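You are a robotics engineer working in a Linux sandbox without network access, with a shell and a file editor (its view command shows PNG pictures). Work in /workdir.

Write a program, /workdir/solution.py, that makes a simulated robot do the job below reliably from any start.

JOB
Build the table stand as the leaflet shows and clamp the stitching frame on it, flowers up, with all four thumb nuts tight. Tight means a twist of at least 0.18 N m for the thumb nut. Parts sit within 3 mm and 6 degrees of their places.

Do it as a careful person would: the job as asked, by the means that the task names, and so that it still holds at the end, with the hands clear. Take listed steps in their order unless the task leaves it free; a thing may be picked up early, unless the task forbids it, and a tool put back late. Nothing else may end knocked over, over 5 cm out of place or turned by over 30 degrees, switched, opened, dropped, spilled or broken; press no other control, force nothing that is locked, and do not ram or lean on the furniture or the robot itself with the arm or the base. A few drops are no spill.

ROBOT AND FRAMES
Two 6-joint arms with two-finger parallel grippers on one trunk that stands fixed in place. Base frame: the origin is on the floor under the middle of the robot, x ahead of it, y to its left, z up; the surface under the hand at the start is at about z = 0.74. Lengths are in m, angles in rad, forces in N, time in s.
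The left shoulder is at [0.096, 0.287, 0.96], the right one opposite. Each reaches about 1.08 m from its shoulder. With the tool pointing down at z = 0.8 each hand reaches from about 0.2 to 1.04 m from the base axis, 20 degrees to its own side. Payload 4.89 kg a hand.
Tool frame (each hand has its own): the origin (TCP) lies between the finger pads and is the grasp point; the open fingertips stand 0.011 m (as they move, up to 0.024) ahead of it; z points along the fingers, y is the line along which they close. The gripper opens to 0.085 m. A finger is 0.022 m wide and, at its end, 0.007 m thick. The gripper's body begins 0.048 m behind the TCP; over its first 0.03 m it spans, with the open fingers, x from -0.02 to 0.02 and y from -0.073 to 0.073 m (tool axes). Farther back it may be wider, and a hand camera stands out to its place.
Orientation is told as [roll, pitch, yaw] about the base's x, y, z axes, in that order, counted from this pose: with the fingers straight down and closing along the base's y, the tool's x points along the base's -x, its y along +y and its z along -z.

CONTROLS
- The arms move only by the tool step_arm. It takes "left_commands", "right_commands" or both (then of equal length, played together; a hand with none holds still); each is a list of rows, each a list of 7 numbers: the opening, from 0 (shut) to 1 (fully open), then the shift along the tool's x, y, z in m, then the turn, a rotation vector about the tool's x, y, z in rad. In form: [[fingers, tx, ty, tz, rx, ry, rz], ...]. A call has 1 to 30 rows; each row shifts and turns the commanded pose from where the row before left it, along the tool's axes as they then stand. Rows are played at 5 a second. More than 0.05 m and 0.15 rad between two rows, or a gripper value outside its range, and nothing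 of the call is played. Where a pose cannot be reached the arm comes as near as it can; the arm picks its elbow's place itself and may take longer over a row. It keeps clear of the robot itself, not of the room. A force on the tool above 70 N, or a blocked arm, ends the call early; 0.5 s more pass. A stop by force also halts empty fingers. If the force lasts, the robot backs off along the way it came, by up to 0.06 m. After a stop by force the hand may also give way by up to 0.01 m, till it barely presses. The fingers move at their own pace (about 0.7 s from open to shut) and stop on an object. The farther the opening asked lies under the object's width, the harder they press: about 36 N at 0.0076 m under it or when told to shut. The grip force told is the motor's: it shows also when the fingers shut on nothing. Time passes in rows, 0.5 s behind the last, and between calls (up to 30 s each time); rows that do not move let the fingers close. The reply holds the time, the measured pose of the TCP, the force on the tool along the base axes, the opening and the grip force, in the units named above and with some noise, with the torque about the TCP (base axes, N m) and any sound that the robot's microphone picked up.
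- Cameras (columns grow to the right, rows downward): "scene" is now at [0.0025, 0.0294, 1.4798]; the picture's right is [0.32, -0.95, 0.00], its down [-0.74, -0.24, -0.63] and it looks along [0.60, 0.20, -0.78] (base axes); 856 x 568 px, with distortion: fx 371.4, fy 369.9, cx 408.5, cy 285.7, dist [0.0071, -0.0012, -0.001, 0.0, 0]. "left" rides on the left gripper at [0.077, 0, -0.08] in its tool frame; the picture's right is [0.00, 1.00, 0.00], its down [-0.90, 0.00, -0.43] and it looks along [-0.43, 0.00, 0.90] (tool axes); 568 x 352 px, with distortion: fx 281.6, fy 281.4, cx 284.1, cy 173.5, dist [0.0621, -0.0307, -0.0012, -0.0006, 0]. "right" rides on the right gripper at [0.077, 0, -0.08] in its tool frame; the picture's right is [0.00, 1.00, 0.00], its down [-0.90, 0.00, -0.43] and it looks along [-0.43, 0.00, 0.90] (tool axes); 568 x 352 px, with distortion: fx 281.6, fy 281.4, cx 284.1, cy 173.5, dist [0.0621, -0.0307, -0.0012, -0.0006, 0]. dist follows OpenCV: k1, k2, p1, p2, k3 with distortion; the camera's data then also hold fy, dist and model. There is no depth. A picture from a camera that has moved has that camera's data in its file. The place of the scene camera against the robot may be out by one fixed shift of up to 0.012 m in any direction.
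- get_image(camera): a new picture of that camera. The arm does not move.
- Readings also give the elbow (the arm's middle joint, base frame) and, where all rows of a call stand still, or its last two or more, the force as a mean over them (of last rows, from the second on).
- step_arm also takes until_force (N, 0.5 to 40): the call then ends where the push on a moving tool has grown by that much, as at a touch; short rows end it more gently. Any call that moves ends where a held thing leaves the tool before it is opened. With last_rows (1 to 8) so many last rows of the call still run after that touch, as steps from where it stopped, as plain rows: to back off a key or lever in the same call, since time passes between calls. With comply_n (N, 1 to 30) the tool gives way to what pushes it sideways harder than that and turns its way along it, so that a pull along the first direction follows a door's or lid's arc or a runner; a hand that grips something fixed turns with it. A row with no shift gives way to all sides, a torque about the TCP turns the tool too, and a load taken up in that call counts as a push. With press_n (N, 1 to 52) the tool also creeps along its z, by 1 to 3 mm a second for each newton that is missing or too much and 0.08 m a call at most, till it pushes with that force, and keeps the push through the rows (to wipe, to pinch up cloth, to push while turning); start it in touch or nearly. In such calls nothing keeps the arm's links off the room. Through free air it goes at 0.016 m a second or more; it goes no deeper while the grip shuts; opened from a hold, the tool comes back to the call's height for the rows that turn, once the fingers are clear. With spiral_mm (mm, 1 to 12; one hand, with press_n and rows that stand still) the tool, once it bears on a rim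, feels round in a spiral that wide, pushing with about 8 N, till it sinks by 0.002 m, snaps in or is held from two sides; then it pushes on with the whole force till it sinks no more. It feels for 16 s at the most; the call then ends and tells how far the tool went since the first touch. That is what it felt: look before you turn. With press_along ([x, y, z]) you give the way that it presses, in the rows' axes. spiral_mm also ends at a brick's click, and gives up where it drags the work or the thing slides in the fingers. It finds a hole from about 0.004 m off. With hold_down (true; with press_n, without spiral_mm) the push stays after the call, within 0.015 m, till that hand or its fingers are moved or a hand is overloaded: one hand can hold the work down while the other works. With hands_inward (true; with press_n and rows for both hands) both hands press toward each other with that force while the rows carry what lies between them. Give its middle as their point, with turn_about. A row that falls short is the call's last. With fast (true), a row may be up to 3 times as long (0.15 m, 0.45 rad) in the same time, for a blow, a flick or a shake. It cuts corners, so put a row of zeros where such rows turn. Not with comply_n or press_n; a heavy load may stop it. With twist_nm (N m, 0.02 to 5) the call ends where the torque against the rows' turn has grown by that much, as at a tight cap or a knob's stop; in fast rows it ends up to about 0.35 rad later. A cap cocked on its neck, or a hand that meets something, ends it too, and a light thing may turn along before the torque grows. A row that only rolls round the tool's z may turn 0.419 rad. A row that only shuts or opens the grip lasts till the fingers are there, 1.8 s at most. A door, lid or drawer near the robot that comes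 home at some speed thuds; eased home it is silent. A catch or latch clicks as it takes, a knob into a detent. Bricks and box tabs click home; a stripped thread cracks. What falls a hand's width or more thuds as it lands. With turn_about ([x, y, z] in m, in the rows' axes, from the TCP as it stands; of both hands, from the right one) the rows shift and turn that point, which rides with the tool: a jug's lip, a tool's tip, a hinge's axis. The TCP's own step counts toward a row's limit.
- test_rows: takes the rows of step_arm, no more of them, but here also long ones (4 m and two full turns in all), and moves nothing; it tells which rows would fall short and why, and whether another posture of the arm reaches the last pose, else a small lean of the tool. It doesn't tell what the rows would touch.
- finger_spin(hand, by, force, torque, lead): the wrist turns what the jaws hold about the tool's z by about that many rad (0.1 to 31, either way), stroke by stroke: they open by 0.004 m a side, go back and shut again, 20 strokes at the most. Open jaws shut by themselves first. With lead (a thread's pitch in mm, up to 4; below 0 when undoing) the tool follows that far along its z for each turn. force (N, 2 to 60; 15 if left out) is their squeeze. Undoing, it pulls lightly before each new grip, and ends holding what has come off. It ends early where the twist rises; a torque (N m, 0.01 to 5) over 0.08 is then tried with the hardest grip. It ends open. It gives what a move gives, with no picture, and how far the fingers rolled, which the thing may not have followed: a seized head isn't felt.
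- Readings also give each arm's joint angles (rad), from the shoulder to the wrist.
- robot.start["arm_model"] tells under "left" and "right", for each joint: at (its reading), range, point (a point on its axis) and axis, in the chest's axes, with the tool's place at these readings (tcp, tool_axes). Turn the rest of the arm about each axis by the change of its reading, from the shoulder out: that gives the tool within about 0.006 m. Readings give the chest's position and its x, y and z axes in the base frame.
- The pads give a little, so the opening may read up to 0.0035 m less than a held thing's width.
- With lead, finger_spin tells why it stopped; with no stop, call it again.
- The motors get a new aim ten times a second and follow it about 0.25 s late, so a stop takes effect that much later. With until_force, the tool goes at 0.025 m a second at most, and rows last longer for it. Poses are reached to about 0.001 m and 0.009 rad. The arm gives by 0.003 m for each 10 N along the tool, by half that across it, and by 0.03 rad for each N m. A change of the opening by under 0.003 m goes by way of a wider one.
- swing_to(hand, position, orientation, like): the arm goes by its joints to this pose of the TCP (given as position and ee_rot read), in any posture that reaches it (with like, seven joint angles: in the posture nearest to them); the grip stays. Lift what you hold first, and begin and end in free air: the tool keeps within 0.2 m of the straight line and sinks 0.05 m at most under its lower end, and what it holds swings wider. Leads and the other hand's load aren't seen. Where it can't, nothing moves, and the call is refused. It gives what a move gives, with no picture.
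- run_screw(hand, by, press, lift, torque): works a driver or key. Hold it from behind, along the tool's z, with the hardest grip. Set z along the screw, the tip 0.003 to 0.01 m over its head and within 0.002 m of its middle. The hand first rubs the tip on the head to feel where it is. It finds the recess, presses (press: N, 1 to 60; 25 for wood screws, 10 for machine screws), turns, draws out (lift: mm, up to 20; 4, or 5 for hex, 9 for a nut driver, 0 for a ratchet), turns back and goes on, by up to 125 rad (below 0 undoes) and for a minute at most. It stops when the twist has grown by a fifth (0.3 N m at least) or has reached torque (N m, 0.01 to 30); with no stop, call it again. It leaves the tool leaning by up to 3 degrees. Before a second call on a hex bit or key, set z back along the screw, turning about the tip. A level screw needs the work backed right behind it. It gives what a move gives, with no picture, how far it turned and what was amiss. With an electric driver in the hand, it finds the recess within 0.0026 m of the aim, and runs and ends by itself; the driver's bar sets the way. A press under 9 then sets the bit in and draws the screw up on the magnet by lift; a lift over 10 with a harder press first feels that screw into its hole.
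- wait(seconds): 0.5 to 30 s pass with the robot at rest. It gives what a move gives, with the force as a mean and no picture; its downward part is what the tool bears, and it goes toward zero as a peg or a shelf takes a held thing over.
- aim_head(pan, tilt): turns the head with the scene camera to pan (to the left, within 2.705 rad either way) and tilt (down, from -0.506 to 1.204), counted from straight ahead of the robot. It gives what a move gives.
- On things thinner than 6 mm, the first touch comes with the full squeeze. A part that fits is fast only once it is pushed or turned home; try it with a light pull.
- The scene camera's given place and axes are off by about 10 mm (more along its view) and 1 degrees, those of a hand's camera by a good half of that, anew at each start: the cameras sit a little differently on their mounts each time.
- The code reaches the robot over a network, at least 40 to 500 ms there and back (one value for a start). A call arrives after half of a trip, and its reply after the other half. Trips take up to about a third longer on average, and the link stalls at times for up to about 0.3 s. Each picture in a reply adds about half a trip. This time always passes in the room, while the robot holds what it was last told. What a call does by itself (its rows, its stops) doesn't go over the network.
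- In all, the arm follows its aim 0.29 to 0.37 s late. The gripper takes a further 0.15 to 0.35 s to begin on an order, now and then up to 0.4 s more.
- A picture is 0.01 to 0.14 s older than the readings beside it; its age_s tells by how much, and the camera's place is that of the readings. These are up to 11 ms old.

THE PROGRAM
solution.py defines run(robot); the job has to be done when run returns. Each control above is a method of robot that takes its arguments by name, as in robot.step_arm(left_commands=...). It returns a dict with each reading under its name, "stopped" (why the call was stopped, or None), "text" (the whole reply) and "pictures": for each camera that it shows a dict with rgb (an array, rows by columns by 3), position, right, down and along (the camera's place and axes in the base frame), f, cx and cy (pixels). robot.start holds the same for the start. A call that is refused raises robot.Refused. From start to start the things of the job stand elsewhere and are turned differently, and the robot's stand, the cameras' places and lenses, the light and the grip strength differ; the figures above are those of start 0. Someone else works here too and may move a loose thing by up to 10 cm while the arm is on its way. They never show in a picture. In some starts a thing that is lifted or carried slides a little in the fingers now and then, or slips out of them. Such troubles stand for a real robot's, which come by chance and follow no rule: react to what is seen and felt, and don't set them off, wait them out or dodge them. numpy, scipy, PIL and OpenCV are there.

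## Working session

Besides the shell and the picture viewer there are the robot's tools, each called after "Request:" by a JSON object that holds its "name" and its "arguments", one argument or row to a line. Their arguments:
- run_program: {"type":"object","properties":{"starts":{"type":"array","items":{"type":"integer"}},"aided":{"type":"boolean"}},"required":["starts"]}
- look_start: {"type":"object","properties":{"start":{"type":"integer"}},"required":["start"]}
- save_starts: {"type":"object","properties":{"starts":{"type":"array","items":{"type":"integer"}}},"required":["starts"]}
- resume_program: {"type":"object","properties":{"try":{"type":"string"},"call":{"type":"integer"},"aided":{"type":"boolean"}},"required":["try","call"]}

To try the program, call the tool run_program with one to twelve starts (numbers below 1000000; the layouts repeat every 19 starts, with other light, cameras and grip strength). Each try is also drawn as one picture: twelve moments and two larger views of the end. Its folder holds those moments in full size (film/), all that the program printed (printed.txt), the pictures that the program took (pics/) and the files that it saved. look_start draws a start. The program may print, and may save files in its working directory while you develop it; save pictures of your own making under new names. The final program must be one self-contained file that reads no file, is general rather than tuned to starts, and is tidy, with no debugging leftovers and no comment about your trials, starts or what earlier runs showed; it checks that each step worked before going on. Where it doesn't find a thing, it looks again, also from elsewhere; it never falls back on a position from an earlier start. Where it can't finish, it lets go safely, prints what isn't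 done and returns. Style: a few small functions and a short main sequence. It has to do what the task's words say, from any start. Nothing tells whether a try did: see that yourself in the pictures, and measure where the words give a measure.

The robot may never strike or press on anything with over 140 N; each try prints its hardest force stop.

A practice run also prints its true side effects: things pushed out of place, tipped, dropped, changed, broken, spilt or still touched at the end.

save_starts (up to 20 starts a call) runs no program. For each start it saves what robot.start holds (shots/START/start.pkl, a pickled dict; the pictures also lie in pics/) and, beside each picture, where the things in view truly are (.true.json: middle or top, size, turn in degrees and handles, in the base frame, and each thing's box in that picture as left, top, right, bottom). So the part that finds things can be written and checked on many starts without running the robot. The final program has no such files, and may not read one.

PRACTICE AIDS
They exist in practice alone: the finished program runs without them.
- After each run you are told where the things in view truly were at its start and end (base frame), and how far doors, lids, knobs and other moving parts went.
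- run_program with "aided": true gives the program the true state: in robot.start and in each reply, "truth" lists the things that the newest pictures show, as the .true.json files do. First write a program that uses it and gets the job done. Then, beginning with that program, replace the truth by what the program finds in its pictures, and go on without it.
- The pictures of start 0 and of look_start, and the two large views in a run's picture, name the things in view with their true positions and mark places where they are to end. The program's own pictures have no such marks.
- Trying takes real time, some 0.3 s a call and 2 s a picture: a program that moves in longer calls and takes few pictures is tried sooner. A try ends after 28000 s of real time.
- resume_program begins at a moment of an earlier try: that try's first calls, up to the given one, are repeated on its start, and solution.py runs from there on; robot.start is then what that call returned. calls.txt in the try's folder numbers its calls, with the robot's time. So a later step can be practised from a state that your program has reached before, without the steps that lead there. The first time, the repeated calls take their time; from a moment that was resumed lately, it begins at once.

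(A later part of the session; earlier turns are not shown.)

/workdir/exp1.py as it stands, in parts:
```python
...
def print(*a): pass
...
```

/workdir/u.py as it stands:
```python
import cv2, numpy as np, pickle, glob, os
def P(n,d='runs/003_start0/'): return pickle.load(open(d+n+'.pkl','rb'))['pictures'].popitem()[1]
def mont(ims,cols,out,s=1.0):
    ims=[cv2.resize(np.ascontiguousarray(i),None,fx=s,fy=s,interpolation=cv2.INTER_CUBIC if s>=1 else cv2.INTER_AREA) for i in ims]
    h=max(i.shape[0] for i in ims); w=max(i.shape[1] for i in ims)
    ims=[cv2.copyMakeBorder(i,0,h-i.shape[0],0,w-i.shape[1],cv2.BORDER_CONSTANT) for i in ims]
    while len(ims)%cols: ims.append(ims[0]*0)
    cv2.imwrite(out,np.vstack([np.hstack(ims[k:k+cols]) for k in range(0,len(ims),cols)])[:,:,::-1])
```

Request:
{"name": "run_program", "arguments": {
  "starts": [0,1,2,3,4,5,6,7,8,9],
  "aided": true
}}

```text
start 0: the program ran to its end; ended at 49 s after 34 calls; force stops 0; side effects: none; picture: runs/008_start0/film.png
truly, at the start (base frame, m): stand board middle [0.631, 0.26, 0.751], turned -90.0 degrees; stand leg middle [0.7, 0.043, 0.819], turned -93.0 degrees; toe clamp middle [0.435, 0.227, 0.75], turned 1.0 degrees; stand leg middle [0.696, -0.024, 0.819], turned -93.0 degrees; toe clamp middle [0.457, 0.011, 0.75], turned 134.0 degrees; stand leg middle [0.692, -0.09, 0.819], turned -93.0 degrees; toe clamp middle [0.611, 0.064, 0.75], turned 176.0 degrees; stand leg middle [0.689, -0.157, 0.819], turned -93.0 degrees; toe clamp middle [0.443, -0.068, 0.75], turned -149.0 degrees; side bar middle [0.717, 0.621, 0.75], turned 44.0 degrees; side bar middle [0.839, 0.361, 0.75], turned 7.0 degrees; stitching frame middle [0.518, 0.57, 0.747], turned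 -87.0 degrees; needle dish middle [0.53, -0.08, 0.752], turned 158.0 degrees; pincushion middle [0.834, 0.148, 0.762], turned 87.0 degrees; chart post middle [0.781, 0.015, 0.823], turned -90.0 degrees; stitch chart card middle [0.779, -0.12, 0.78], turned -90.0 degrees
truly, at the end (base frame, m): stand board middle [0.631, 0.26, 0.751], turned -90.0 degrees; stand leg middle [0.7, 0.043, 0.819], turned -93.0 degrees; toe clamp middle [0.435, 0.227, 0.75], turned 1.0 degrees; stand leg middle [0.696, -0.024, 0.819], turned -93.0 degrees; toe clamp middle [0.457, 0.011, 0.75], turned 134.0 degrees; stand leg middle [0.692, -0.09, 0.819], turned -93.0 degrees; toe clamp middle [0.611, 0.064, 0.75], turned 176.0 degrees; stand leg middle [0.689, -0.157, 0.819], turned -93.0 degrees; toe clamp middle [0.443, -0.068, 0.75], turned -149.0 degrees; side bar middle [0.717, 0.621, 0.75], turned 44.0 degrees; side bar middle [0.839, 0.361, 0.75], turned 7.0 degrees; stitching frame middle [0.518, 0.57, 0.747], turned -87.0 degrees; needle dish middle [0.53, -0.08, 0.752], turned 158.0 degrees; pincushion middle [0.834, 0.148, 0.762], turned 87.0 degrees; chart post middle [0.781, 0.015, 0.823], turned -90.0 degrees; stitch chart card middle [0.779, -0.12, 0.78], turned -90.0 degrees

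start 1: the program ran to its end; ended at 50 s after 34 calls; force stops 0; side effects: none; picture: runs/008_start1/film.png
truly, at the start (base frame, m): stand board middle [0.583, 0.162, 0.751], turned -91.0 degrees; stand leg middle [0.66, -0.053, 0.819], turned -94.0 degrees; toe clamp middle [0.578, -0.106, 0.75], turned -126.0 degrees; stand leg middle [0.656, -0.12, 0.819], turned -94.0 degrees; toe clamp middle [0.405, 0.004, 0.75], turned 1.0 degrees; stand leg middle [0.652, -0.185, 0.819], turned -94.0 degrees; toe clamp middle [0.49, -0.121, 0.75], turned 114.0 degrees; stand leg middle [0.647, -0.252, 0.819], turned -94.0 degrees; toe clamp middle [0.46, -0.253, 0.75], turned 126.0 degrees; side bar middle [0.639, 0.475, 0.75], turned -1.0 degrees; side bar middle [0.82, 0.429, 0.75], turned 35.0 degrees; stitching frame middle [0.496, 0.475, 0.747], turned -89.0 degrees; needle dish middle [0.554, -0.312, 0.752], turned -164.0 degrees; pincushion middle [0.553, -0.128, 0.763], turned 162.0 degrees; chart post middle [0.731, -0.085, 0.823], turned -90.0 degrees; stitch chart card middle [0.729, -0.22, 0.78], turned -90.0 degrees
truly, at the end (base frame, m): stand board middle [0.583, 0.162, 0.751], turned -91.0 degrees; stand leg middle [0.66, -0.053, 0.819], turned -94.0 degrees; toe clamp middle [0.578, -0.106, 0.75], turned -126.0 degrees; stand leg middle [0.656, -0.12, 0.819], turned -94.0 degrees; toe clamp middle [0.405, 0.004, 0.75], turned 1.0 degrees; stand leg middle [0.652, -0.185, 0.819], turned -94.0 degrees; toe clamp middle [0.49, -0.121, 0.75], turned 114.0 degrees; toe clamp middle [0.46, -0.253, 0.75], turned 126.0 degrees; side bar middle [0.639, 0.475, 0.75], turned -1.0 degrees; side bar middle [0.82, 0.429, 0.75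], turned 35.0 degrees; stitching frame middle [0.496, 0.475, 0.747], turned -89.0 degrees; pincushion middle [0.553, -0.128, 0.763], turned 162.0 degrees; chart post middle [0.731, -0.085, 0.823], turned -90.0 degrees; stitch chart card middle [0.729, -0.22, 0.78], turned -90.0 degrees; thumb nut middle [0.391, 0.154, 0.748], turned -113.0 degrees; thumb nut middle [0.475, -0.185, 0.748], turned -161.0 degrees
left miss 0.004414748010928888 (np.float64(0.37131799250617037), np.float64(-1.0312568836798044), np.float64(1.0312568836798044)) None
right miss 0.004030283845966512 (np.float64(0.12320165548597861), np.float64(-0.39087205382832796), np.float64(0.41045905300649876)) None

start 2: the program ran to its end; ended at 59 s after 34 calls; force stops 0; side effects: none; picture: runs/008_start2/film.png
truly, at the start (base frame, m): stand board middle [0.579, 0.267, 0.751], turned -88.0 degrees; stand leg middle [0.599, 0.074, 0.819], turned -91.0 degrees; toe clamp middle [0.387, 0.07, 0.75], turned -11.0 degrees; stand leg middle [0.598, 0.007, 0.819], turned -91.0 degrees; toe clamp middle [0.351, 0.182, 0.75], turned -18.0 degrees; stand leg middle [0.597, -0.059, 0.819], turned -91.0 degrees; toe clamp middle [0.446, -0.057, 0.75], turned -38.0 degrees; stand leg middle [0.596, -0.126, 0.819], turned -91.0 degrees; toe clamp middle [0.441, -0.172, 0.75], turned -77.0 degrees; side bar middle [0.597, 0.577, 0.75], turned -6.0 degrees; side bar middle [0.742, 0.568, 0.75], turned -178.0 degrees; stitching frame middle [0.451, 0.579, 0.747], turned -90.0 degrees; needle dish middle [0.511, 0.054, 0.752], turned -68.0 degrees; pincushion middle [0.365, -0.17, 0.762], turned -13.0 degrees; chart post middle [0.705, 0.006, 0.823], turned -101.0 degrees; stitch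 chart card middle [0.678, -0.126, 0.78], turned -101.0 degrees
truly, at the end (base frame, m): stand board middle [0.579, 0.267, 0.751], turned -88.0 degrees; stand leg middle [0.599, 0.074, 0.819], turned -91.0 degrees; toe clamp middle [0.387, 0.07, 0.75], turned -11.0 degrees; stand leg middle [0.598, 0.007, 0.819], turned -91.0 degrees; toe clamp middle [0.351, 0.182, 0.75], turned -18.0 degrees; stand leg middle [0.597, -0.059, 0.819], turned -91.0 degrees; toe clamp middle [0.446, -0.057, 0.75], turned -38.0 degrees; stand leg middle [0.596, -0.126, 0.819], turned -91.0 degrees; side bar middle [0.597, 0.577, 0.75], turned -6.0 degrees; side bar middle [0.742, 0.568, 0.75], turned -178.0 degrees; stitching frame middle [0.451, 0.579, 0.747], turned -90.0 degrees; needle dish middle [0.511, 0.054, 0.752], turned -68.0 degrees; chart post middle [0.705, 0.006, 0.823], turned -101.0 degrees; stitch chart card middle [0.678, -0.126, 0.78], turned -101.0 degrees; thumb nut middle [0.374, 0.291, 0.748], turned 26.0 degrees; thumb nut middle [0.442, 0.016, 0.748], turned 72.0 degrees

start 3: the program ran to its end; ended at 50 s after 34 calls; force stops 0; side effects: none; picture: runs/008_start3/film.png
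truly, at the start (base frame, m): stand board middle [0.68, 0.306, 0.751], turned -93.0 degrees; stand leg middle [0.703, 0.083, 0.819], turned -89.0 degrees; toe clamp middle [0.518, 0.106, 0.75], turned -95.0 degrees; stand leg middle [0.705, 0.016, 0.819], turned -89.0 degrees; toe clamp middle [0.564, -0.03, 0.75], turned -147.0 degrees; stand leg middle [0.707, -0.05, 0.819], turned -89.0 degrees; toe clamp middle [0.489, 0.167, 0.75], turned 30.0 degrees; stand leg middle [0.709, -0.117, 0.819], turned -89.0 degrees; toe clamp middle [0.627, -0.106, 0.75], turned -103.0 degrees; side bar middle [0.666, 0.619, 0.75], turned 176.0 degrees; side bar middle [0.902, 0.582, 0.75], turned 123.0 degrees; stitching frame middle [0.532, 0.621, 0.747], turned -96.0 degrees; needle dish middle [0.618, 0.069, 0.752], turned -81.0 degrees; pincushion middle [0.629, -0.03, 0.769], turned 101.0 degrees; chart post middle [0.808, 0.054, 0.823], turned -88.0 degrees; stitch chart card middle [0.811, -0.081, 0.78], turned -88.0 degrees
truly, at the end (base frame, m): stand board middle [0.68, 0.306, 0.751], turned -93.0 degrees; stand leg middle [0.703, 0.083, 0.819], turned -89.0 degrees; toe clamp middle [0.518, 0.106, 0.75], turned -95.0 degrees; stand leg middle [0.705, 0.016, 0.819], turned -89.0 degrees; toe clamp middle [0.564, -0.03, 0.75], turned -147.0 degrees; stand leg middle [0.707, -0.05, 0.819], turned -89.0 degrees; toe clamp middle [0.489, 0.167, 0.75], turned 30.0 degrees; stand leg middle [0.709, -0.117, 0.819], turned -89.0 degrees; side bar middle [0.666, 0.619, 0.75], turned 176.0 degrees; side bar middle [0.902, 0.582, 0.75], turned 123.0 degrees; stitching frame middle [0.532, 0.621, 0.747], turned -96.0 degrees; needle dish middle [0.618, 0.069, 0.752],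 turned -81.0 degrees; pincushion middle [0.629, -0.03, 0.769], turned 101.0 degrees; chart post middle [0.808, 0.054, 0.823], turned -88.0 degrees; stitch chart card middle [0.811, -0.081, 0.78], turned -88.0 degrees; thumb nut middle [0.451, 0.413, 0.748], turned 6.0 degrees
left miss 0.00486223045440659 (np.float64(0.21369601140512118), np.float64(0.009979649214519295), np.float64(-0.01042969579812264)) None

start 4: the program ran to its end; ended at 70 s after 34 calls; force stops 0; side effects: none; picture: runs/008_start4/film.png
truly, at the start (base frame, m): stand board middle [0.593, 0.212, 0.751], turned -91.0 degrees; stand leg middle [0.651, -0.021, 0.819], turned -95.0 degrees; toe clamp middle [0.415, 0.011, 0.75], turned -103.0 degrees; stand leg middle [0.645, -0.088, 0.819], turned -95.0 degrees; toe clamp middle [0.818, -0.109, 0.75], turned -155.0 degrees; stand leg middle [0.64, -0.154, 0.819], turned -95.0 degrees; toe clamp middle [0.415, -0.1, 0.75], turned -108.0 degrees; stand leg middle [0.634, -0.22, 0.819], turned -95.0 degrees; toe clamp middle [0.492, -0.161, 0.75], turned -109.0 degrees; side bar middle [0.638, 0.509, 0.75], turned -1.0 degrees; side bar middle [0.815, 0.546, 0.75], turned 178.0 degrees; stitching frame middle [0.514, 0.52, 0.747], turned -90.0 degrees; needle dish middle [0.514, 0.009, 0.752], turned 171.0 degrees; pincushion middle [0.48, -0.071, 0.762], turned 11.0 degrees; chart post middle [0.727, -0.031, 0.823], turned -87.0 degrees; stitch chart card middle [0.733, -0.166, 0.78], turned -87.0 degrees
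truly, at the end (base frame, m): stand board middle [0.593, 0.212, 0.751], turned -91.0 degrees; stand leg middle [0.651, -0.021, 0.819], turned -95.0 degrees; toe clamp middle [0.415, 0.011, 0.75], turned -103.0 degrees; stand leg middle [0.645, -0.088, 0.819], turned -95.0 degrees; toe clamp middle [0.818, -0.109, 0.75], turned -155.0 degrees; toe clamp middle [0.415, -0.1, 0.75], turned -108.0 degrees; side bar middle [0.638, 0.509, 0.75], turned -1.0 degrees; side bar middle [0.815, 0.546, 0.75], turned 178.0 degrees; stitching frame middle [0.514, 0.52, 0.747], turned -90.0 degrees; needle dish middle [0.514, 0.009, 0.752], turned 171.0 degrees; pincushion middle [0.48, -0.071, 0.762], turned 11.0 degrees; chart post middle [0.727, -0.031, 0.823], turned -87.0 degrees; stitch chart card middle [0.733, -0.166, 0.78], turned -87.0 degrees; thumb nut middle [0.392, 0.171, 0.748], turned 50.0 degrees; thumb nut middle [0.41, 0.229, 0.748], turned 128.0 degrees; leaflet middle [0.917, 0.156, 0.873], turned -85.0 degrees
left miss 0.004080441152620619 (np.float64(0.37131799250617037), np.float64(-1.0312568836798044), np.float64(1.0312568836798044)) None
right miss 0.0044048865958539385 (np.float64(0.21276329512238046), np.float64(-0.010837050496210221), np.float64(0.011452601397923395)) None
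right miss 0.004428841625007909 (np.float64(0.0269982355613535), np.float64(-0.3462333042844917), np.float64(0.3476961839137872)) None
right miss 0.004561341699107094 (np.float64(0.12242662760546041), np.float64(-0.39118560060988955), np.float64(0.4104377395724125)) None

start 5: the program ran to its end; ended at 50 s after 34 calls; force stops 0; side effects: none; picture: runs/008_start5/film.png
truly, at the start (base frame, m): stand board middle [0.59, 0.226, 0.751], turned -90.0 degrees; stand leg middle [0.649, 0.017, 0.819], turned -89.0 degrees; toe clamp middle [0.476, 0.028, 0.75], turned -58.0 degrees; stand leg middle [0.65, -0.05, 0.819], turned -89.0 degrees; toe clamp middle [0.388, 0.088, 0.75], turned -22.0 degrees; stand leg middle [0.651, -0.116, 0.819], turned -89.0 degrees; toe clamp middle [0.518, -0.222, 0.75], turned -110.0 degrees; stand leg middle [0.652, -0.183, 0.819], turned -89.0 degrees; toe clamp middle [0.802, -0.033, 0.75], turned -146.0 degrees; side bar middle [0.62, 0.513, 0.75], turned -8.0 degrees; side bar middle [0.846, 0.533, 0.75], turned -73.0 degrees; stitching frame middle [0.484, 0.534, 0.747], turned -95.0 degrees; needle dish middle [0.574, -0.057, 0.752], turned -86.0 degrees; pincushion middle [0.419, -0.115, 0.762], turned 90.0 degrees; chart post middle [0.728, -0.043, 0.823], turned -88.0 degrees; stitch chart card middle [0.731, -0.178, 0.78], turned -88.0 degrees
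truly, at the end (base frame, m): stand board middle [0.59, 0.226, 0.751], turned -90.0 degrees; stand leg middle [0.649, 0.017, 0.819], turned -89.0 degrees; toe clamp middle [0.476, 0.028, 0.75], turned -58.0 degrees; stand leg middle [0.65, -0.05, 0.819], turned -89.0 degrees; toe clamp middle [0.388, 0.088, 0.75], turned -22.0 degrees; stand leg middle [0.651, -0.116, 0.819], turned -89.0 degrees; toe clamp middle [0.802, -0.033, 0.75], turned -146.0 degrees; side bar middle [0.62, 0.513, 0.75], turned -8.0 degrees; side bar middle [0.846, 0.533, 0.75], turned -73.0 degrees; stitching frame middle [0.484, 0.534, 0.747], turned -95.0 degrees; needle dish middle [0.574, -0.057, 0.752], turned -86.0 degrees; pincushion middle [0.419, -0.115, 0.762], turned 90.0 degrees; chart post middle [0.728, -0.043, 0.823], turned -88.0 degrees; stitch chart card middle [0.731, -0.178, 0.78], turned -88.0 degrees; thumb nut middle [0.428, -0.055, 0.748], turned 56.0 degrees; leaflet middle [0.915, 0.243, 0.873], turned -88.0 degrees
right miss 0.00401118328221981 (np.float64(0.10866788340317923), np.float64(-0.008400119012815455), np.float64(0.008347092630980851)) None

start 6: the program ran to its end; ended at 50 s after 34 calls; force stops 0; side effects: none; picture: runs/008_start6/film.png
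truly, at the start (base frame, m): stand board middle [0.581, 0.21, 0.751], turned -90.0 degrees; stand leg middle [0.649, -0.005, 0.819], turned -89.0 degrees; toe clamp middle [0.485, 0.02, 0.75], turned 125.0 degrees; stand leg middle [0.65, -0.072, 0.819], turned -89.0 degrees; toe clamp middle [0.557, -0.098, 0.75], turned -81.0 degrees; stand leg middle [0.652, -0.138, 0.819], turned -89.0 degrees; toe clamp middle [0.483, -0.139, 0.75], turned -100.0 degrees; stand leg middle [0.654, -0.205, 0.819], turned -89.0 degrees; toe clamp middle [0.579, -0.244, 0.75], turned -85.0 degrees; side bar middle [0.633, 0.52, 0.75], turned 0.0 degrees; side bar middle [0.782, 0.448, 0.75], turned 169.0 degrees; stitching frame middle [0.486, 0.538, 0.747], turned -85.0 degrees; needle dish middle [0.566, -0.011, 0.752], turned -66.0 degrees; pincushion middle [0.801, -0.081, 0.762], turned -136.0 degrees; chart post middle [0.731, -0.035, 0.823], turned -90.0 degrees; stitch chart card middle [0.729, -0.17, 0.78], turned -90.0 degrees
truly, at the end (base frame, m): stand board middle [0.581, 0.21, 0.751], turned -90.0 degrees; stand leg middle [0.649, -0.005, 0.819], turned -89.0 degrees; toe clamp middle [0.485, 0.02, 0.75], turned 125.0 degrees; stand leg middle [0.65, -0.072, 0.819], turned -89.0 degrees; toe clamp middle [0.557, -0.098, 0.75], turned -81.0 degrees; stand leg middle [0.652, -0.138, 0.819], turned -89.0 degrees; toe clamp middle [0.483, -0.139, 0.75], turned -100.0 degrees; side bar middle [0.633, 0.52, 0.75], turned 0.0 degrees; side bar middle [0.782, 0.448, 0.75], turned 169.0 degrees; stitching frame middle [0.486, 0.538, 0.747], turned -85.0 degrees; needle dish middle [0.566, -0.011, 0.752], turned -66.0 degrees; pincushion middle [0.801, -0.081, 0.762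], turned -136.0 degrees; chart post middle [0.731, -0.035, 0.823], turned -90.0 degrees; stitch chart card middle [0.729, -0.17, 0.78], turned -90.0 degrees; thumb nut middle [0.388, 0.143, 0.748], turned -118.0 degrees; thumb nut middle [0.451, -0.068, 0.748], turned -146.0 degrees

start 7: the program ran to its end; ended at 49 s after 34 calls; force stops 0; side effects: none; picture: runs/008_start7/film.png
truly, at the start (base frame, m): stand board middle [0.618, 0.254, 0.751], turned 5.0 degrees; stand leg middle [0.657, 0.053, 0.819], turned -90.0 degrees; toe clamp middle [0.473, 0.014, 0.75], turned -95.0 degrees; stand leg middle [0.657, -0.014, 0.819], turned -90.0 degrees; toe clamp middle [0.408, 0.052, 0.75], turned -45.0 degrees; stand leg middle [0.657, -0.08, 0.819], turned -90.0 degrees; toe clamp middle [0.483, -0.043, 0.75], turned -60.0 degrees; stand leg middle [0.657, -0.147, 0.819], turned -90.0 degrees; toe clamp middle [0.529, -0.175, 0.75], turned 103.0 degrees; side bar middle [0.608, 0.577, 0.75], turned 171.0 degrees; side bar middle [0.727, 0.584, 0.75], turned 178.0 degrees; stitching frame middle [0.473, 0.579, 0.747], turned -87.0 degrees; needle dish middle [0.586, 0.007, 0.752], turned 92.0 degrees; pincushion middle [0.875, -0.019, 0.762], turned 0.0 degrees; chart post middle [0.741, 0.007, 0.823], turned -93.0 degrees; stitch chart card middle [0.732, -0.127, 0.78], turned -93.0 degrees
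truly, at the end (base frame, m): stand board middle [0.618, 0.254, 0.751], turned 5.0 degrees; stand leg middle [0.657, 0.053, 0.819], turned -90.0 degrees; toe clamp middle [0.473, 0.014, 0.75], turned -95.0 degrees; stand leg middle [0.657, -0.014, 0.819], turned -90.0 degrees; toe clamp middle [0.408, 0.052, 0.75], turned -45.0 degrees; stand leg middle [0.657, -0.08, 0.819], turned -90.0 degrees; toe clamp middle [0.483, -0.043, 0.75], turned -60.0 degrees; stand leg middle [0.657, -0.147, 0.819], turned -90.0 degrees; side bar middle [0.608, 0.577, 0.75], turned 171.0 degrees; side bar middle [0.727, 0.584, 0.75], turned 178.0 degrees; stitching frame middle [0.473, 0.579, 0.747], turned -87.0 degrees; needle dish middle [0.586, 0.007, 0.752], turned 92.0 degrees; pincushion middle [0.875, -0.019, 0.762], turned 0.0 degrees; chart post middle [0.741, 0.007, 0.823], turned -93.0 degrees; stitch chart card middle [0.732, -0.127, 0.78], turned -93.0 degrees; thumb nut middle [0.407, 0.113, 0.748], turned 29.0 degrees

start 8: the program ran to its end; ended at 57 s after 34 calls; force stops 0; side effects: none; picture: runs/008_start8/film.png
truly, at the start (base frame, m): stand board middle [0.546, 0.116, 0.751], turned -92.0 degrees; stand leg middle [0.647, -0.112, 0.819], turned -90.0 degrees; toe clamp middle [0.552, -0.138, 0.75], turned -127.0 degrees; stand leg middle [0.647, -0.179, 0.819], turned -90.0 degrees; toe clamp middle [0.843, -0.222, 0.75], turned 174.0 degrees; stand leg middle [0.646, -0.245, 0.819], turned -90.0 degrees; toe clamp middle [0.573, -0.327, 0.75], turned -160.0 degrees; stand leg middle [0.646, -0.312, 0.819], turned -90.0 degrees; toe clamp middle [0.416, -0.36, 0.75], turned 46.0 degrees; side bar middle [0.647, 0.431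, 0.75], turned -4.0 degrees; side bar middle [0.833, 0.453, 0.75], turned -90.0 degrees; stitching frame middle [0.505, 0.44, 0.747], turned -89.0 degrees; needle dish middle [0.809, 0.022, 0.752], turned 104.0 degrees; pincushion middle [0.807, -0.143, 0.762], turned 76.0 degrees; chart post middle [0.731, -0.135, 0.823], turned -90.0 degrees; stitch chart card middle [0.729, -0.27, 0.78], turned -90.0 degrees
truly, at the end (base frame, m): stand board middle [0.546, 0.116, 0.751], turned -92.0 degrees; stand leg middle [0.647, -0.112, 0.819], turned -90.0 degrees; toe clamp middle [0.552, -0.138, 0.75], turned -127.0 degrees; stand leg middle [0.647, -0.179, 0.819], turned -90.0 degrees; toe clamp middle [0.843, -0.222, 0.75], turned 174.0 degrees; stand leg middle [0.646, -0.245, 0.819], turned -90.0 degrees; toe clamp middle [0.573, -0.327, 0.75], turned -160.0 degrees; stand leg middle [0.646, -0.312, 0.819], turned -90.0 degrees; toe clamp middle [0.416, -0.36, 0.75], turned 46.0 degrees; side bar middle [0.647, 0.431, 0.75], turned -4.0 degrees; side bar middle [0.833, 0.453, 0.75], turned -90.0 degrees; stitching frame middle [0.505, 0.44, 0.747], turned -89.0 degrees; needle dish middle [0.809, 0.022, 0.752], turned 104.0 degrees; pincushion middle [0.807, -0.143, 0.762], turned 76.0 degrees; chart post middle [0.731, -0.135, 0.823], turned -90.0 degrees; stitch chart card middle [0.729, -0.27, 0.78], turned -90.0 degrees

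start 9: the program ran to its end; ended at 55 s after 34 calls; force stops 0; side effects: none; picture: runs/008_start9/film.png
truly, at the start (base frame, m): stand board middle [0.581, 0.21, 0.751], turned -90.0 degrees; stand leg middle [0.66, 0.004, 0.819], turned -90.0 degrees; toe clamp middle [0.52, 0.015, 0.75], turned -155.0 degrees; stand leg middle [0.66, -0.063, 0.819], turned -90.0 degrees; toe clamp middle [0.502, -0.098, 0.75], turned -20.0 degrees; stand leg middle [0.659, -0.129, 0.819], turned -90.0 degrees; toe clamp middle [0.444, -0.086, 0.75], turned 177.0 degrees; stand leg middle [0.659, -0.196, 0.819], turned -90.0 degrees; toe clamp middle [0.455, -0.188, 0.75], turned -175.0 degrees; side bar middle [0.769, 0.467, 0.75], turned 179.0 degrees; side bar middle [0.682, 0.565, 0.75], turned -2.0 degrees; stitching frame middle [0.54, 0.518, 0.747], turned -100.0 degrees; needle dish middle [0.582, 0.007, 0.752], turned -94.0 degrees; pincushion middle [0.815, -0.007, 0.762], turned -177.0 degrees; chart post middle [0.731, -0.035, 0.823], turned -90.0 degrees; stitch chart card middle [0.729, -0.17, 0.78], turned -90.0 degrees
truly, at the end (base frame, m): stand board middle [0.581, 0.21, 0.751], turned -90.0 degrees; stand leg middle [0.66, 0.004, 0.819], turned -90.0 degrees; toe clamp middle [0.52, 0.015, 0.75], turned -155.0 degrees; stand leg middle [0.66, -0.063, 0.819], turned -90.0 degrees; toe clamp middle [0.502, -0.098, 0.75], turned -20.0 degrees; stand leg middle [0.659, -0.129, 0.819], turned -90.0 degrees; toe clamp middle [0.444, -0.086, 0.75], turned 177.0 degrees; side bar middle [0.769, 0.467, 0.75], turned 179.0 degrees; side bar middle [0.682, 0.565, 0.75], turned -2.0 degrees; stitching frame middle [0.54, 0.518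, 0.747], turned -100.0 degrees; needle dish middle [0.582, 0.007, 0.752], turned -94.0 degrees; pincushion middle [0.815, -0.007, 0.762], turned -177.0 degrees; chart post middle [0.731, -0.035, 0.823], turned -90.0 degrees; stitch chart card middle [0.729, -0.17, 0.78], turned -90.0 degrees; thumb nut middle [0.439, -0.001, 0.748], turned 70.0 degrees; thumb nut middle [0.389, 0.249, 0.748], turned 31.0 degrees
```

Request:
{"name": "run_program", "arguments": {
  "starts": [10,11,12,13,14,15,16,17,18],
  "aided": true
}}

```text
start 10: the program ran to its end; ended at 53 s after 34 calls; force stops 0; side effects: none; picture: runs/009_start10/film.png
truly, at the start (base frame, m): stand board middle [0.675, 0.199, 0.751], turned -89.0 degrees; stand leg middle [0.696, 0.0, 0.819], turned -90.0 degrees; toe clamp middle [0.46, -0.209, 0.75], turned 21.0 degrees; stand leg middle [0.696, -0.067, 0.819], turned -90.0 degrees; toe clamp middle [0.545, -0.104, 0.75], turned 98.0 degrees; stand leg middle [0.696, -0.133, 0.819], turned -90.0 degrees; toe clamp middle [0.622, -0.081, 0.75], turned 88.0 degrees; stand leg middle [0.696, -0.2, 0.819], turned -90.0 degrees; toe clamp middle [0.464, 0.047, 0.75], turned 25.0 degrees; side bar middle [0.868, 0.3, 0.75], turned 179.0 degrees; side bar middle [0.753, 0.59, 0.75], turned -128.0 degrees; stitching frame middle [0.535, 0.532, 0.747], turned -100.0 degrees; needle dish middle [0.561, -0.009, 0.752], turned 19.0 degrees; pincushion middle [0.856, -0.076, 0.762], turned -120.0 degrees; chart post middle [0.782, -0.054, 0.823], turned -93.0 degrees; stitch chart card middle [0.773, -0.189, 0.78], turned -93.0 degrees
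truly, at the end (base frame, m): stand board middle [0.675, 0.199, 0.751], turned -89.0 degrees; stand leg middle [0.696, 0.0, 0.819], turned -90.0 degrees; stand leg middle [0.696, -0.067, 0.819], turned -90.0 degrees; toe clamp middle [0.545, -0.104, 0.75], turned 98.0 degrees; stand leg middle [0.696, -0.133, 0.819], turned -90.0 degrees; toe clamp middle [0.622, -0.081, 0.75], turned 88.0 degrees; toe clamp middle [0.464, 0.047, 0.75], turned 25.0 degrees; side bar middle [0.868, 0.3, 0.75], turned 179.0 degrees; side bar middle [0.753, 0.59, 0.75], turned -128.0 degrees; stitching frame middle [0.535, 0.532, 0.747], turned -100.0 degrees; needle dish middle [0.561, -0.009, 0.752], turned 19.0 degrees; pincushion middle [0.856, -0.076, 0.762], turned -120.0 degrees; chart post middle [0.782, -0.054, 0.823], turned -93.0 degrees; stitch chart card middle [0.773, -0.189, 0.78], turned -93.0 degrees; thumb nut middle [0.48, 0.242, 0.748], turned 135.0 degrees; thumb nut middle [0.477, -0.06, 0.748], turned 31.0 degrees

start 11: the program ran to its end; ended at 56 s after 34 calls; force stops 0; side effects: none; picture: runs/009_start11/film.png
truly, at the start (base frame, m): stand board middle [0.585, 0.202, 0.751], turned 0.0 degrees; stand leg middle [0.585, -0.003, 0.819], turned -84.0 degrees; toe clamp middle [0.404, 0.009, 0.75], turned 24.0 degrees; stand leg middle [0.593, -0.07, 0.819], turned -84.0 degrees; toe clamp middle [0.434, -0.201, 0.75], turned -51.0 degrees; stand leg middle [0.6, -0.136, 0.819], turned -84.0 degrees; toe clamp middle [0.459, -0.099, 0.75], turned 178.0 degrees; stand leg middle [0.608, -0.202, 0.819], turned -84.0 degrees; toe clamp middle [0.355, -0.113, 0.75], turned 0.0 degrees; side bar middle [0.57, 0.544, 0.75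], turned -2.0 degrees; side bar middle [0.73, 0.563, 0.75], turned -96.0 degrees; stitching frame middle [0.434, 0.523, 0.747], turned -83.0 degrees; needle dish middle [0.512, -0.044, 0.752], turned -87.0 degrees; pincushion middle [0.807, -0.07, 0.762], turned 168.0 degrees; chart post middle [0.681, -0.035, 0.823], turned -90.0 degrees; stitch chart card middle [0.679, -0.17, 0.78], turned -90.0 degrees
truly, at the end (base frame, m): stand board middle [0.585, 0.202, 0.751], turned 0.0 degrees; stand leg middle [0.585, -0.003, 0.819], turned -84.0 degrees; toe clamp middle [0.404, 0.009, 0.75], turned 24.0 degrees; stand leg middle [0.593, -0.07, 0.819], turned -84.0 degrees; toe clamp middle [0.434, -0.201, 0.75], turned -51.0 degrees; stand leg middle [0.6, -0.136, 0.819], turned -84.0 degrees; toe clamp middle [0.459, -0.099, 0.75], turned 178.0 degrees; toe clamp middle [0.355, -0.113, 0.75], turned 0.0 degrees; side bar middle [0.57, 0.544, 0.75], turned -2.0 degrees; side bar middle [0.73, 0.563, 0.75], turned -96.0 degrees; stitching frame middle [0.434, 0.523, 0.747], turned -83.0 degrees; needle dish middle [0.512, -0.044, 0.752], turned -87.0 degrees; pincushion middle [0.807, -0.07, 0.762], turned 168.0 degrees; chart post middle [0.681, -0.035, 0.823], turned -90.0 degrees; stitch chart card middle [0.679, -0.17, 0.78], turned -90.0 degrees; thumb nut middle [0.372, 0.079, 0.748], turned -24.0 degrees

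start 12: the program ran to its end; ended at 50 s after 34 calls; force stops 0; side effects: none; picture: runs/009_start12/film.png
truly, at the start (base frame, m): stand board middle [0.658, 0.252, 0.751], turned 95.0 degrees; stand leg middle [0.749, 0.039, 0.819], turned -92.0 degrees; toe clamp middle [0.596, -0.129, 0.75], turned 49.0 degrees; stand leg middle [0.747, -0.028, 0.819], turned -92.0 degrees; toe clamp middle [0.574, 0.053, 0.75], turned 103.0 degrees; stand leg middle [0.745, -0.094, 0.819], turned -92.0 degrees; toe clamp middle [0.583, -0.028, 0.75], turned -91.0 degrees; stand leg middle [0.743, -0.161, 0.819], turned -92.0 degrees; toe clamp middle [0.651, -0.186, 0.75], turned 176.0 degrees; side bar middle [0.792, 0.661, 0.75], turned -87.0 degrees; side bar middle [0.832, 0.539, 0.75], turned -86.0 degrees; stitching frame middle [0.57, 0.594, 0.747], turned -91.0 degrees; needle dish middle [0.651, 0.007, 0.752], turned -96.0 degrees; pincushion middle [0.893, 0.196, 0.762], turned 105.0 degrees; chart post middle [0.834, 0.002, 0.823], turned -87.0 degrees; stitch chart card middle [0.84, -0.132, 0.78], turned -87.0 degrees
truly, at the end (base frame, m): stand board middle [0.658, 0.252, 0.751], turned 95.0 degrees; stand leg middle [0.749, 0.039, 0.819], turned -92.0 degrees; toe clamp middle [0.596, -0.129, 0.75], turned 49.0 degrees; stand leg middle [0.747, -0.028, 0.819], turned -92.0 degrees; toe clamp middle [0.574, 0.053, 0.75], turned 103.0 degrees; stand leg middle [0.745, -0.094, 0.819], turned -92.0 degrees; toe clamp middle [0.583, -0.028, 0.75], turned -91.0 degrees; stand leg middle [0.743, -0.161, 0.819], turned -92.0 degrees; side bar middle [0.792, 0.661, 0.75], turned -87.0 degrees; side bar middle [0.832, 0.539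, 0.75], turned -86.0 degrees; stitching frame middle [0.57, 0.594, 0.747], turned -91.0 degrees; needle dish middle [0.651, 0.007, 0.752], turned -96.0 degrees; pincushion middle [0.893, 0.196, 0.762], turned 105.0 degrees; chart post middle [0.834, 0.002, 0.823], turned -87.0 degrees; stitch chart card middle [0.84, -0.132, 0.78], turned -87.0 degrees; thumb nut middle [0.513, 0.047, 0.748], turned -114.0 degrees

start 13: the program ran to its end; ended at 68 s after 34 calls; force stops 0; side effects: none; picture: runs/009_start13/film.png
truly, at the start (base frame, m): stand board middle [0.687, 0.217, 0.751], turned -91.0 degrees; stand leg middle [0.755, 0.005, 0.819], turned -89.0 degrees; toe clamp middle [0.56, 0.027, 0.75], turned 33.0 degrees; stand leg middle [0.756, -0.062, 0.819], turned -89.0 degrees; toe clamp middle [0.684, 0.041, 0.75], turned -90.0 degrees; stand leg middle [0.758, -0.128, 0.819], turned -89.0 degrees; toe clamp middle [0.582, -0.095, 0.75], turned 89.0 degrees; stand leg middle [0.759, -0.195, 0.819], turned -89.0 degrees; toe clamp middle [0.499, 0.035, 0.75], turned -151.0 degrees; side bar middle [0.729, 0.51, 0.75], turned 1.0 degrees; side bar middle [0.911, 0.543, 0.75], turned -108.0 degrees; stitching frame middle [0.594, 0.517, 0.747], turned -90.0 degrees; needle dish middle [0.669, -0.048, 0.752], turned -106.0 degrees; pincushion middle [0.976, -0.065, 0.762], turned -90.0 degrees; chart post middle [0.833, -0.022, 0.823], turned -90.0 degrees; stitch chart card middle [0.831, -0.157, 0.78], turned -90.0 degrees
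truly, at the end (base frame, m): stand board middle [0.687, 0.217, 0.751], turned -91.0 degrees; stand leg middle [0.755, 0.005, 0.819], turned -89.0 degrees; toe clamp middle [0.56, 0.027, 0.75], turned 33.0 degrees; stand leg middle [0.756, -0.062, 0.819], turned -89.0 degrees; toe clamp middle [0.684, 0.041, 0.75], turned -90.0 degrees; stand leg middle [0.758, -0.128, 0.819], turned -89.0 degrees; toe clamp middle [0.582, -0.095, 0.75], turned 89.0 degrees; stand leg middle [0.759, -0.195, 0.819], turned -89.0 degrees; toe clamp middle [0.499, 0.035, 0.75], turned -151.0 degrees; side bar middle [0.729, 0.51, 0.75], turned 1.0 degrees; side bar middle [0.911, 0.543, 0.75], turned -108.0 degrees; stitching frame middle [0.594, 0.517, 0.747], turned -90.0 degrees; needle dish middle [0.669, -0.048, 0.752], turned -106.0 degrees; pincushion middle [0.976, -0.065, 0.762], turned -90.0 degrees; chart post middle [0.833, -0.022, 0.823], turned -90.0 degrees; stitch chart card middle [0.831, -0.157, 0.78], turned -90.0 degrees

start 14: the program ran to its end; ended at 56 s after 34 calls; force stops 0; side effects: none; picture: runs/009_start14/film.png
truly, at the start (base frame, m): stand board middle [0.647, 0.269, 0.751], turned -91.0 degrees; stand leg middle [0.693, 0.078, 0.819], turned -90.0 degrees; toe clamp middle [0.856, 0.005, 0.75], turned -122.0 degrees; stand leg middle [0.693, 0.011, 0.819], turned -90.0 degrees; toe clamp middle [0.539, 0.083, 0.75], turned -75.0 degrees; stand leg middle [0.692, -0.055, 0.819], turned -90.0 degrees; toe clamp middle [0.496, -0.1, 0.75], turned 30.0 degrees; stand leg middle [0.692, -0.122, 0.819], turned -90.0 degrees; toe clamp middle [0.553, -0.182, 0.75], turned -160.0 degrees; side bar middle [0.698,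 0.6, 0.75], turned 4.0 degrees; side bar middle [0.847, 0.596, 0.75], turned -146.0 degrees; stitching frame middle [0.555, 0.592, 0.747], turned -96.0 degrees; needle dish middle [0.615, -0.022, 0.752], turned -104.0 degrees; pincushion middle [0.897, -0.105, 0.762], turned -162.0 degrees; chart post middle [0.778, 0.031, 0.823], turned -90.0 degrees; stitch chart card middle [0.776, -0.104, 0.78], turned -90.0 degrees
truly, at the end (base frame, m): stand board middle [0.647, 0.269, 0.751], turned -91.0 degrees; stand leg middle [0.693, 0.078, 0.819], turned -90.0 degrees; toe clamp middle [0.856, 0.005, 0.75], turned -122.0 degrees; stand leg middle [0.693, 0.011, 0.819], turned -90.0 degrees; toe clamp middle [0.539, 0.083, 0.75], turned -75.0 degrees; stand leg middle [0.692, -0.055, 0.819], turned -90.0 degrees; toe clamp middle [0.496, -0.1, 0.75], turned 30.0 degrees; stand leg middle [0.692, -0.122, 0.819], turned -90.0 degrees; side bar middle [0.698, 0.6, 0.75], turned 4.0 degrees; side bar middle [0.847, 0.596, 0.75], turned -146.0 degrees; stitching frame middle [0.555, 0.592, 0.747], turned -96.0 degrees; needle dish middle [0.615, -0.022, 0.752], turned -104.0 degrees; pincushion middle [0.897, -0.105, 0.762], turned -162.0 degrees; chart post middle [0.778, 0.031, 0.823], turned -90.0 degrees; stitch chart card middle [0.776, -0.104, 0.78], turned -90.0 degrees; thumb nut middle [0.452, 0.397, 0.748], turned -80.0 degrees
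left miss 0.006252351371781029 (np.float64(0.10575239586727092), np.float64(-0.40295186815349693), np.float64(0.40477889329569994)) None
left miss 0.004054605422340298 (np.float64(0.10867330365028571), np.float64(0.00969681509515952), np.float64(-0.009545332333881273)) None

start 15: the program ran to its end; ended at 54 s after 34 calls; force stops 0; side effects: none; picture: runs/009_start15/film.png
truly, at the start (base frame, m): stand board middle [0.584, 0.099, 0.751], turned -89.0 degrees; stand leg middle [0.646, -0.1, 0.819], turned -90.0 degrees; toe clamp middle [0.803, 0.019, 0.75], turned 92.0 degrees; stand leg middle [0.646, -0.167, 0.819], turned -90.0 degrees; toe clamp middle [0.39, 0.055, 0.75], turned -151.0 degrees; stand leg middle [0.646, -0.233, 0.819], turned -90.0 degrees; toe clamp middle [0.689, -0.355, 0.75], turned -87.0 degrees; stand leg middle [0.646, -0.3, 0.819], turned -90.0 degrees; toe clamp middle [0.469, -0.318, 0.75], turned -110.0 degrees; side bar middle [0.634, 0.411, 0.75], turned 0.0 degrees; side bar middle [0.763, 0.389, 0.75], turned 4.0 degrees; stitching frame middle [0.488, 0.417, 0.747], turned -80.0 degrees; needle dish middle [0.555, -0.118, 0.752], turned 103.0 degrees; pincushion middle [0.582, -0.201, 0.762], turned 86.0 degrees; chart post middle [0.73, -0.129, 0.823], turned -87.0 degrees; stitch chart card middle [0.735, -0.264, 0.78], turned -87.0 degrees
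truly, at the end (base frame, m): stand board middle [0.584, 0.099, 0.751], turned -89.0 degrees; stand leg middle [0.646, -0.1, 0.819], turned -90.0 degrees; toe clamp middle [0.803, 0.019, 0.75], turned 92.0 degrees; stand leg middle [0.646, -0.167, 0.819], turned -90.0 degrees; toe clamp middle [0.39, 0.055, 0.75], turned -151.0 degrees; stand leg middle [0.646, -0.233, 0.819], turned -90.0 degrees; toe clamp middle [0.689, -0.355, 0.75], turned -87.0 degrees; stand leg middle [0.646, -0.3, 0.819], turned -90.0 degrees; toe clamp middle [0.469, -0.318, 0.75], turned -110.0 degrees; side bar middle [0.634, 0.411, 0.75], turned 0.0 degrees; side bar middle [0.763, 0.389, 0.75], turned 4.0 degrees; stitching frame middle [0.488, 0.417, 0.747], turned -80.0 degrees; needle dish middle [0.555, -0.118, 0.752], turned 103.0 degrees; pincushion middle [0.582, -0.201, 0.762], turned 86.0 degrees; chart post middle [0.73, -0.129, 0.823], turned -87.0 degrees; stitch chart card middle [0.735, -0.264, 0.78], turned -87.0 degrees

start 16: the program ran to its end; ended at 64 s after 34 calls; force stops 0; side effects: none; picture: runs/009_start16/film.png
truly, at the start (base frame, m): stand board middle [0.641, 0.209, 0.751], turned -175.0 degrees; stand leg middle [0.696, 0.002, 0.819], turned -90.0 degrees; toe clamp middle [0.853, -0.098, 0.75], turned -166.0 degrees; stand leg middle [0.696, -0.065, 0.819], turned -90.0 degrees; toe clamp middle [0.571, -0.242, 0.75], turned -116.0 degrees; stand leg middle [0.696, -0.131, 0.819], turned -90.0 degrees; toe clamp middle [0.482, 0.006, 0.75], turned 8.0 degrees; stand leg middle [0.696, -0.198, 0.819], turned -90.0 degrees; toe clamp middle [0.573, 0.01, 0.75], turned -97.0 degrees; side bar middle [0.668, 0.556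, 0.75], turned 9.0 degrees; side bar middle [0.855, 0.509, 0.75], turned 134.0 degrees; stitching frame middle [0.519, 0.546, 0.747], turned -92.0 degrees; needle dish middle [0.501, -0.146, 0.752], turned 156.0 degrees; pincushion middle [0.601, -0.086, 0.769], turned 63.0 degrees; chart post middle [0.792, -0.034, 0.823], turned -91.0 degrees; stitch chart card middle [0.788, -0.169, 0.78], turned -91.0 degrees
truly, at the end (base frame, m): stand board middle [0.641, 0.209, 0.751], turned -175.0 degrees; stand leg middle [0.696, 0.002, 0.819], turned -90.0 degrees; toe clamp middle [0.853, -0.098, 0.75], turned -166.0 degrees; stand leg middle [0.696, -0.065, 0.819], turned -90.0 degrees; stand leg middle [0.696, -0.131, 0.819], turned -90.0 degrees; toe clamp middle [0.482, 0.006, 0.75], turned 8.0 degrees; toe clamp middle [0.573, 0.01, 0.75], turned -97.0 degrees; side bar middle [0.668, 0.556, 0.75], turned 9.0 degrees; side bar middle [0.855, 0.509, 0.75], turned 134.0 degrees; stitching frame middle [0.519, 0.546, 0.747], turned -92.0 degrees; needle dish middle [0.501, -0.146, 0.752], turned 156.0 degrees; pincushion middle [0.601, -0.086, 0.769], turned 63.0 degrees; chart post middle [0.792, -0.034, 0.823], turned -91.0 degrees; stitch chart card middle [0.788, -0.169, 0.78], turned -91.0 degrees; thumb nut middle [0.429, -0.041, 0.748], turned 50.0 degrees; thumb nut middle [0.442, 0.069, 0.748], turned -142.0 degrees

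start 17: the program ran to its end; ended at 58 s after 34 calls; force stops 0; side effects: none; picture: runs/009_start17/film.png
truly, at the start (base frame, m): stand board middle [0.55, 0.224, 0.751], turned -88.0 degrees; stand leg middle [0.646, 0.0, 0.819], turned -90.0 degrees; toe clamp middle [0.501, 0.026, 0.75], turned -28.0 degrees; stand leg middle [0.646, -0.067, 0.819], turned -90.0 degrees; toe clamp middle [0.498, -0.047, 0.75], turned -149.0 degrees; stand leg middle [0.646, -0.133, 0.819], turned -90.0 degrees; toe clamp middle [0.494, -0.13, 0.75], turned -142.0 degrees; stand leg middle [0.646, -0.2, 0.819], turned -90.0 degrees; toe clamp middle [0.385, -0.173, 0.75], turned 177.0 degrees; side bar middle [0.631, 0.528, 0.75], turned -3.0 degrees; side bar middle [0.792, 0.602, 0.75], turned 133.0 degrees; stitching frame middle [0.497, 0.537, 0.747], turned -98.0 degrees; needle dish middle [0.576, -0.071, 0.752], turned -94.0 degrees; pincushion middle [0.438, -0.238, 0.762], turned 79.0 degrees; chart post middle [0.744, -0.045, 0.823], turned -91.0 degrees; stitch chart card middle [0.738, -0.18, 0.78], turned -91.0 degrees
truly, at the end (base frame, m): stand board middle [0.55, 0.224, 0.751], turned -88.0 degrees; stand leg middle [0.646, 0.0, 0.819], turned -90.0 degrees; toe clamp middle [0.501, 0.026, 0.75], turned -28.0 degrees; stand leg middle [0.646, -0.067, 0.819], turned -90.0 degrees; toe clamp middle [0.498, -0.047, 0.75], turned -149.0 degrees; stand leg middle [0.646, -0.133, 0.819], turned -90.0 degrees; toe clamp middle [0.494, -0.13, 0.75], turned -142.0 degrees; toe clamp middle [0.385, -0.173, 0.75], turned 177.0 degrees; side bar middle [0.631, 0.528, 0.75], turned -3.0 degrees; side bar middle [0.792, 0.602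, 0.75], turned 133.0 degrees; stitching frame middle [0.497, 0.537, 0.747], turned -98.0 degrees; needle dish middle [0.576, -0.071, 0.752], turned -94.0 degrees; chart post middle [0.744, -0.045, 0.823], turned -91.0 degrees; stitch chart card middle [0.738, -0.18, 0.78], turned -91.0 degrees; thumb nut middle [0.432, -0.151, 0.748], turned 109.0 degrees; thumb nut middle [0.415, -0.055, 0.748], turned 109.0 degrees

start 18: the program ran to its end; ended at 52 s after 34 calls; force stops 0; side effects: none; picture: runs/009_start18/film.png
truly, at the start (base frame, m): stand board middle [0.537, 0.146, 0.751], turned -92.0 degrees; stand leg middle [0.609, -0.067, 0.819], turned -93.0 degrees; toe clamp middle [0.421, -0.063, 0.75], turned 96.0 degrees; stand leg middle [0.605, -0.134, 0.819], turned -93.0 degrees; toe clamp middle [0.437, -0.116, 0.75], turned -88.0 degrees; stand leg middle [0.601, -0.2, 0.819], turned -93.0 degrees; toe clamp middle [0.395, -0.207, 0.75], turned -34.0 degrees; stand leg middle [0.597, -0.267, 0.819], turned -93.0 degrees; toe clamp middle [0.408, -0.295, 0.75], turned -80.0 degrees; side bar middle [0.62, 0.499, 0.75], turned -8.0 degrees; side bar middle [0.744, 0.445, 0.75], turned -1.0 degrees; stitching frame middle [0.464, 0.484, 0.747], turned -95.0 degrees; needle dish middle [0.511, -0.099, 0.752], turned -91.0 degrees; pincushion middle [0.502, -0.163, 0.76], turned -3.0 degrees; chart post middle [0.709, -0.105, 0.823], turned -98.0 degrees; stitch chart card middle [0.687, -0.239, 0.78], turned -98.0 degrees
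truly, at the end (base frame, m): stand board middle [0.537, 0.146, 0.751], turned -92.0 degrees; stand leg middle [0.609, -0.067, 0.819], turned -93.0 degrees; toe clamp middle [0.421, -0.063, 0.75], turned 96.0 degrees; stand leg middle [0.605, -0.134, 0.819], turned -93.0 degrees; toe clamp middle [0.437, -0.116, 0.75], turned -88.0 degrees; stand leg middle [0.601, -0.2, 0.819], turned -93.0 degrees; toe clamp middle [0.395, -0.207, 0.75], turned -34.0 degrees; stand leg middle [0.597, -0.267, 0.819], turned -93.0 degrees; toe clamp middle [0.408, -0.295, 0.75], turned -80.0 degrees; side bar middle [0.62, 0.499, 0.75], turned -8.0 degrees; side bar middle [0.744, 0.445, 0.75], turned -1.0 degrees; stitching frame middle [0.464, 0.484, 0.747], turned -95.0 degrees; needle dish middle [0.511, -0.099, 0.752], turned -91.0 degrees; pincushion middle [0.502, -0.163, 0.76], turned -3.0 degrees; chart post middle [0.709, -0.105, 0.823], turned -98.0 degrees; stitch chart card middle [0.687, -0.239, 0.78], turned -98.0 degrees
```

```bash
cd /workdir
cat > t0.py <<'E'
from u import *
import sys,json
def load(i): return pickle.load(open(glob.glob('runs/00[89]_start%d/survey.pkl'%i)[0],'rb'))
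ims=[]
for i in range(19):
    o,s=load(i)
    L={}
    for _,_,_,tr in o:
        for t in tr:
            if t['name'] not in('stand leg','toe clamp','side bar','stand board','stitching frame','needle dish','chart post','stitch chart card','thumb nut'): L[t['name']]=t
    print(i,[(k,v['centre'],v['size'],v['yaw'],v['tilt']) for k,v in L.items() if k!='pincushion' or v['tilt']>3], len({tuple(t['centre']) for *_,tr in o for t in tr if t['name']=='thumb nut'}))
    ims.append(o[10][2]['rgb'])
mont(ims[:12],3,'v/s.png')
E
python t0.py
```

```text
0 [] 0
1 [('pincushion', [0.553, -0.128, 0.763], [0.04, 0.04, 0.044], 162.0, 172)] 0
2 [] 0
3 [] 0
4 [] 0
5 [] 0
6 [] 0
7 [] 0
8 [] 0
9 [] 0
10 [] 0
11 [] 0
12 [] 0
13 [] 0
14 [] 0
15 [] 0
16 [] 0
17 [] 0
18 [('pincushion', [0.502, -0.163, 0.76], [0.04, 0.04, 0.044], -3.0, 90)] 0
```

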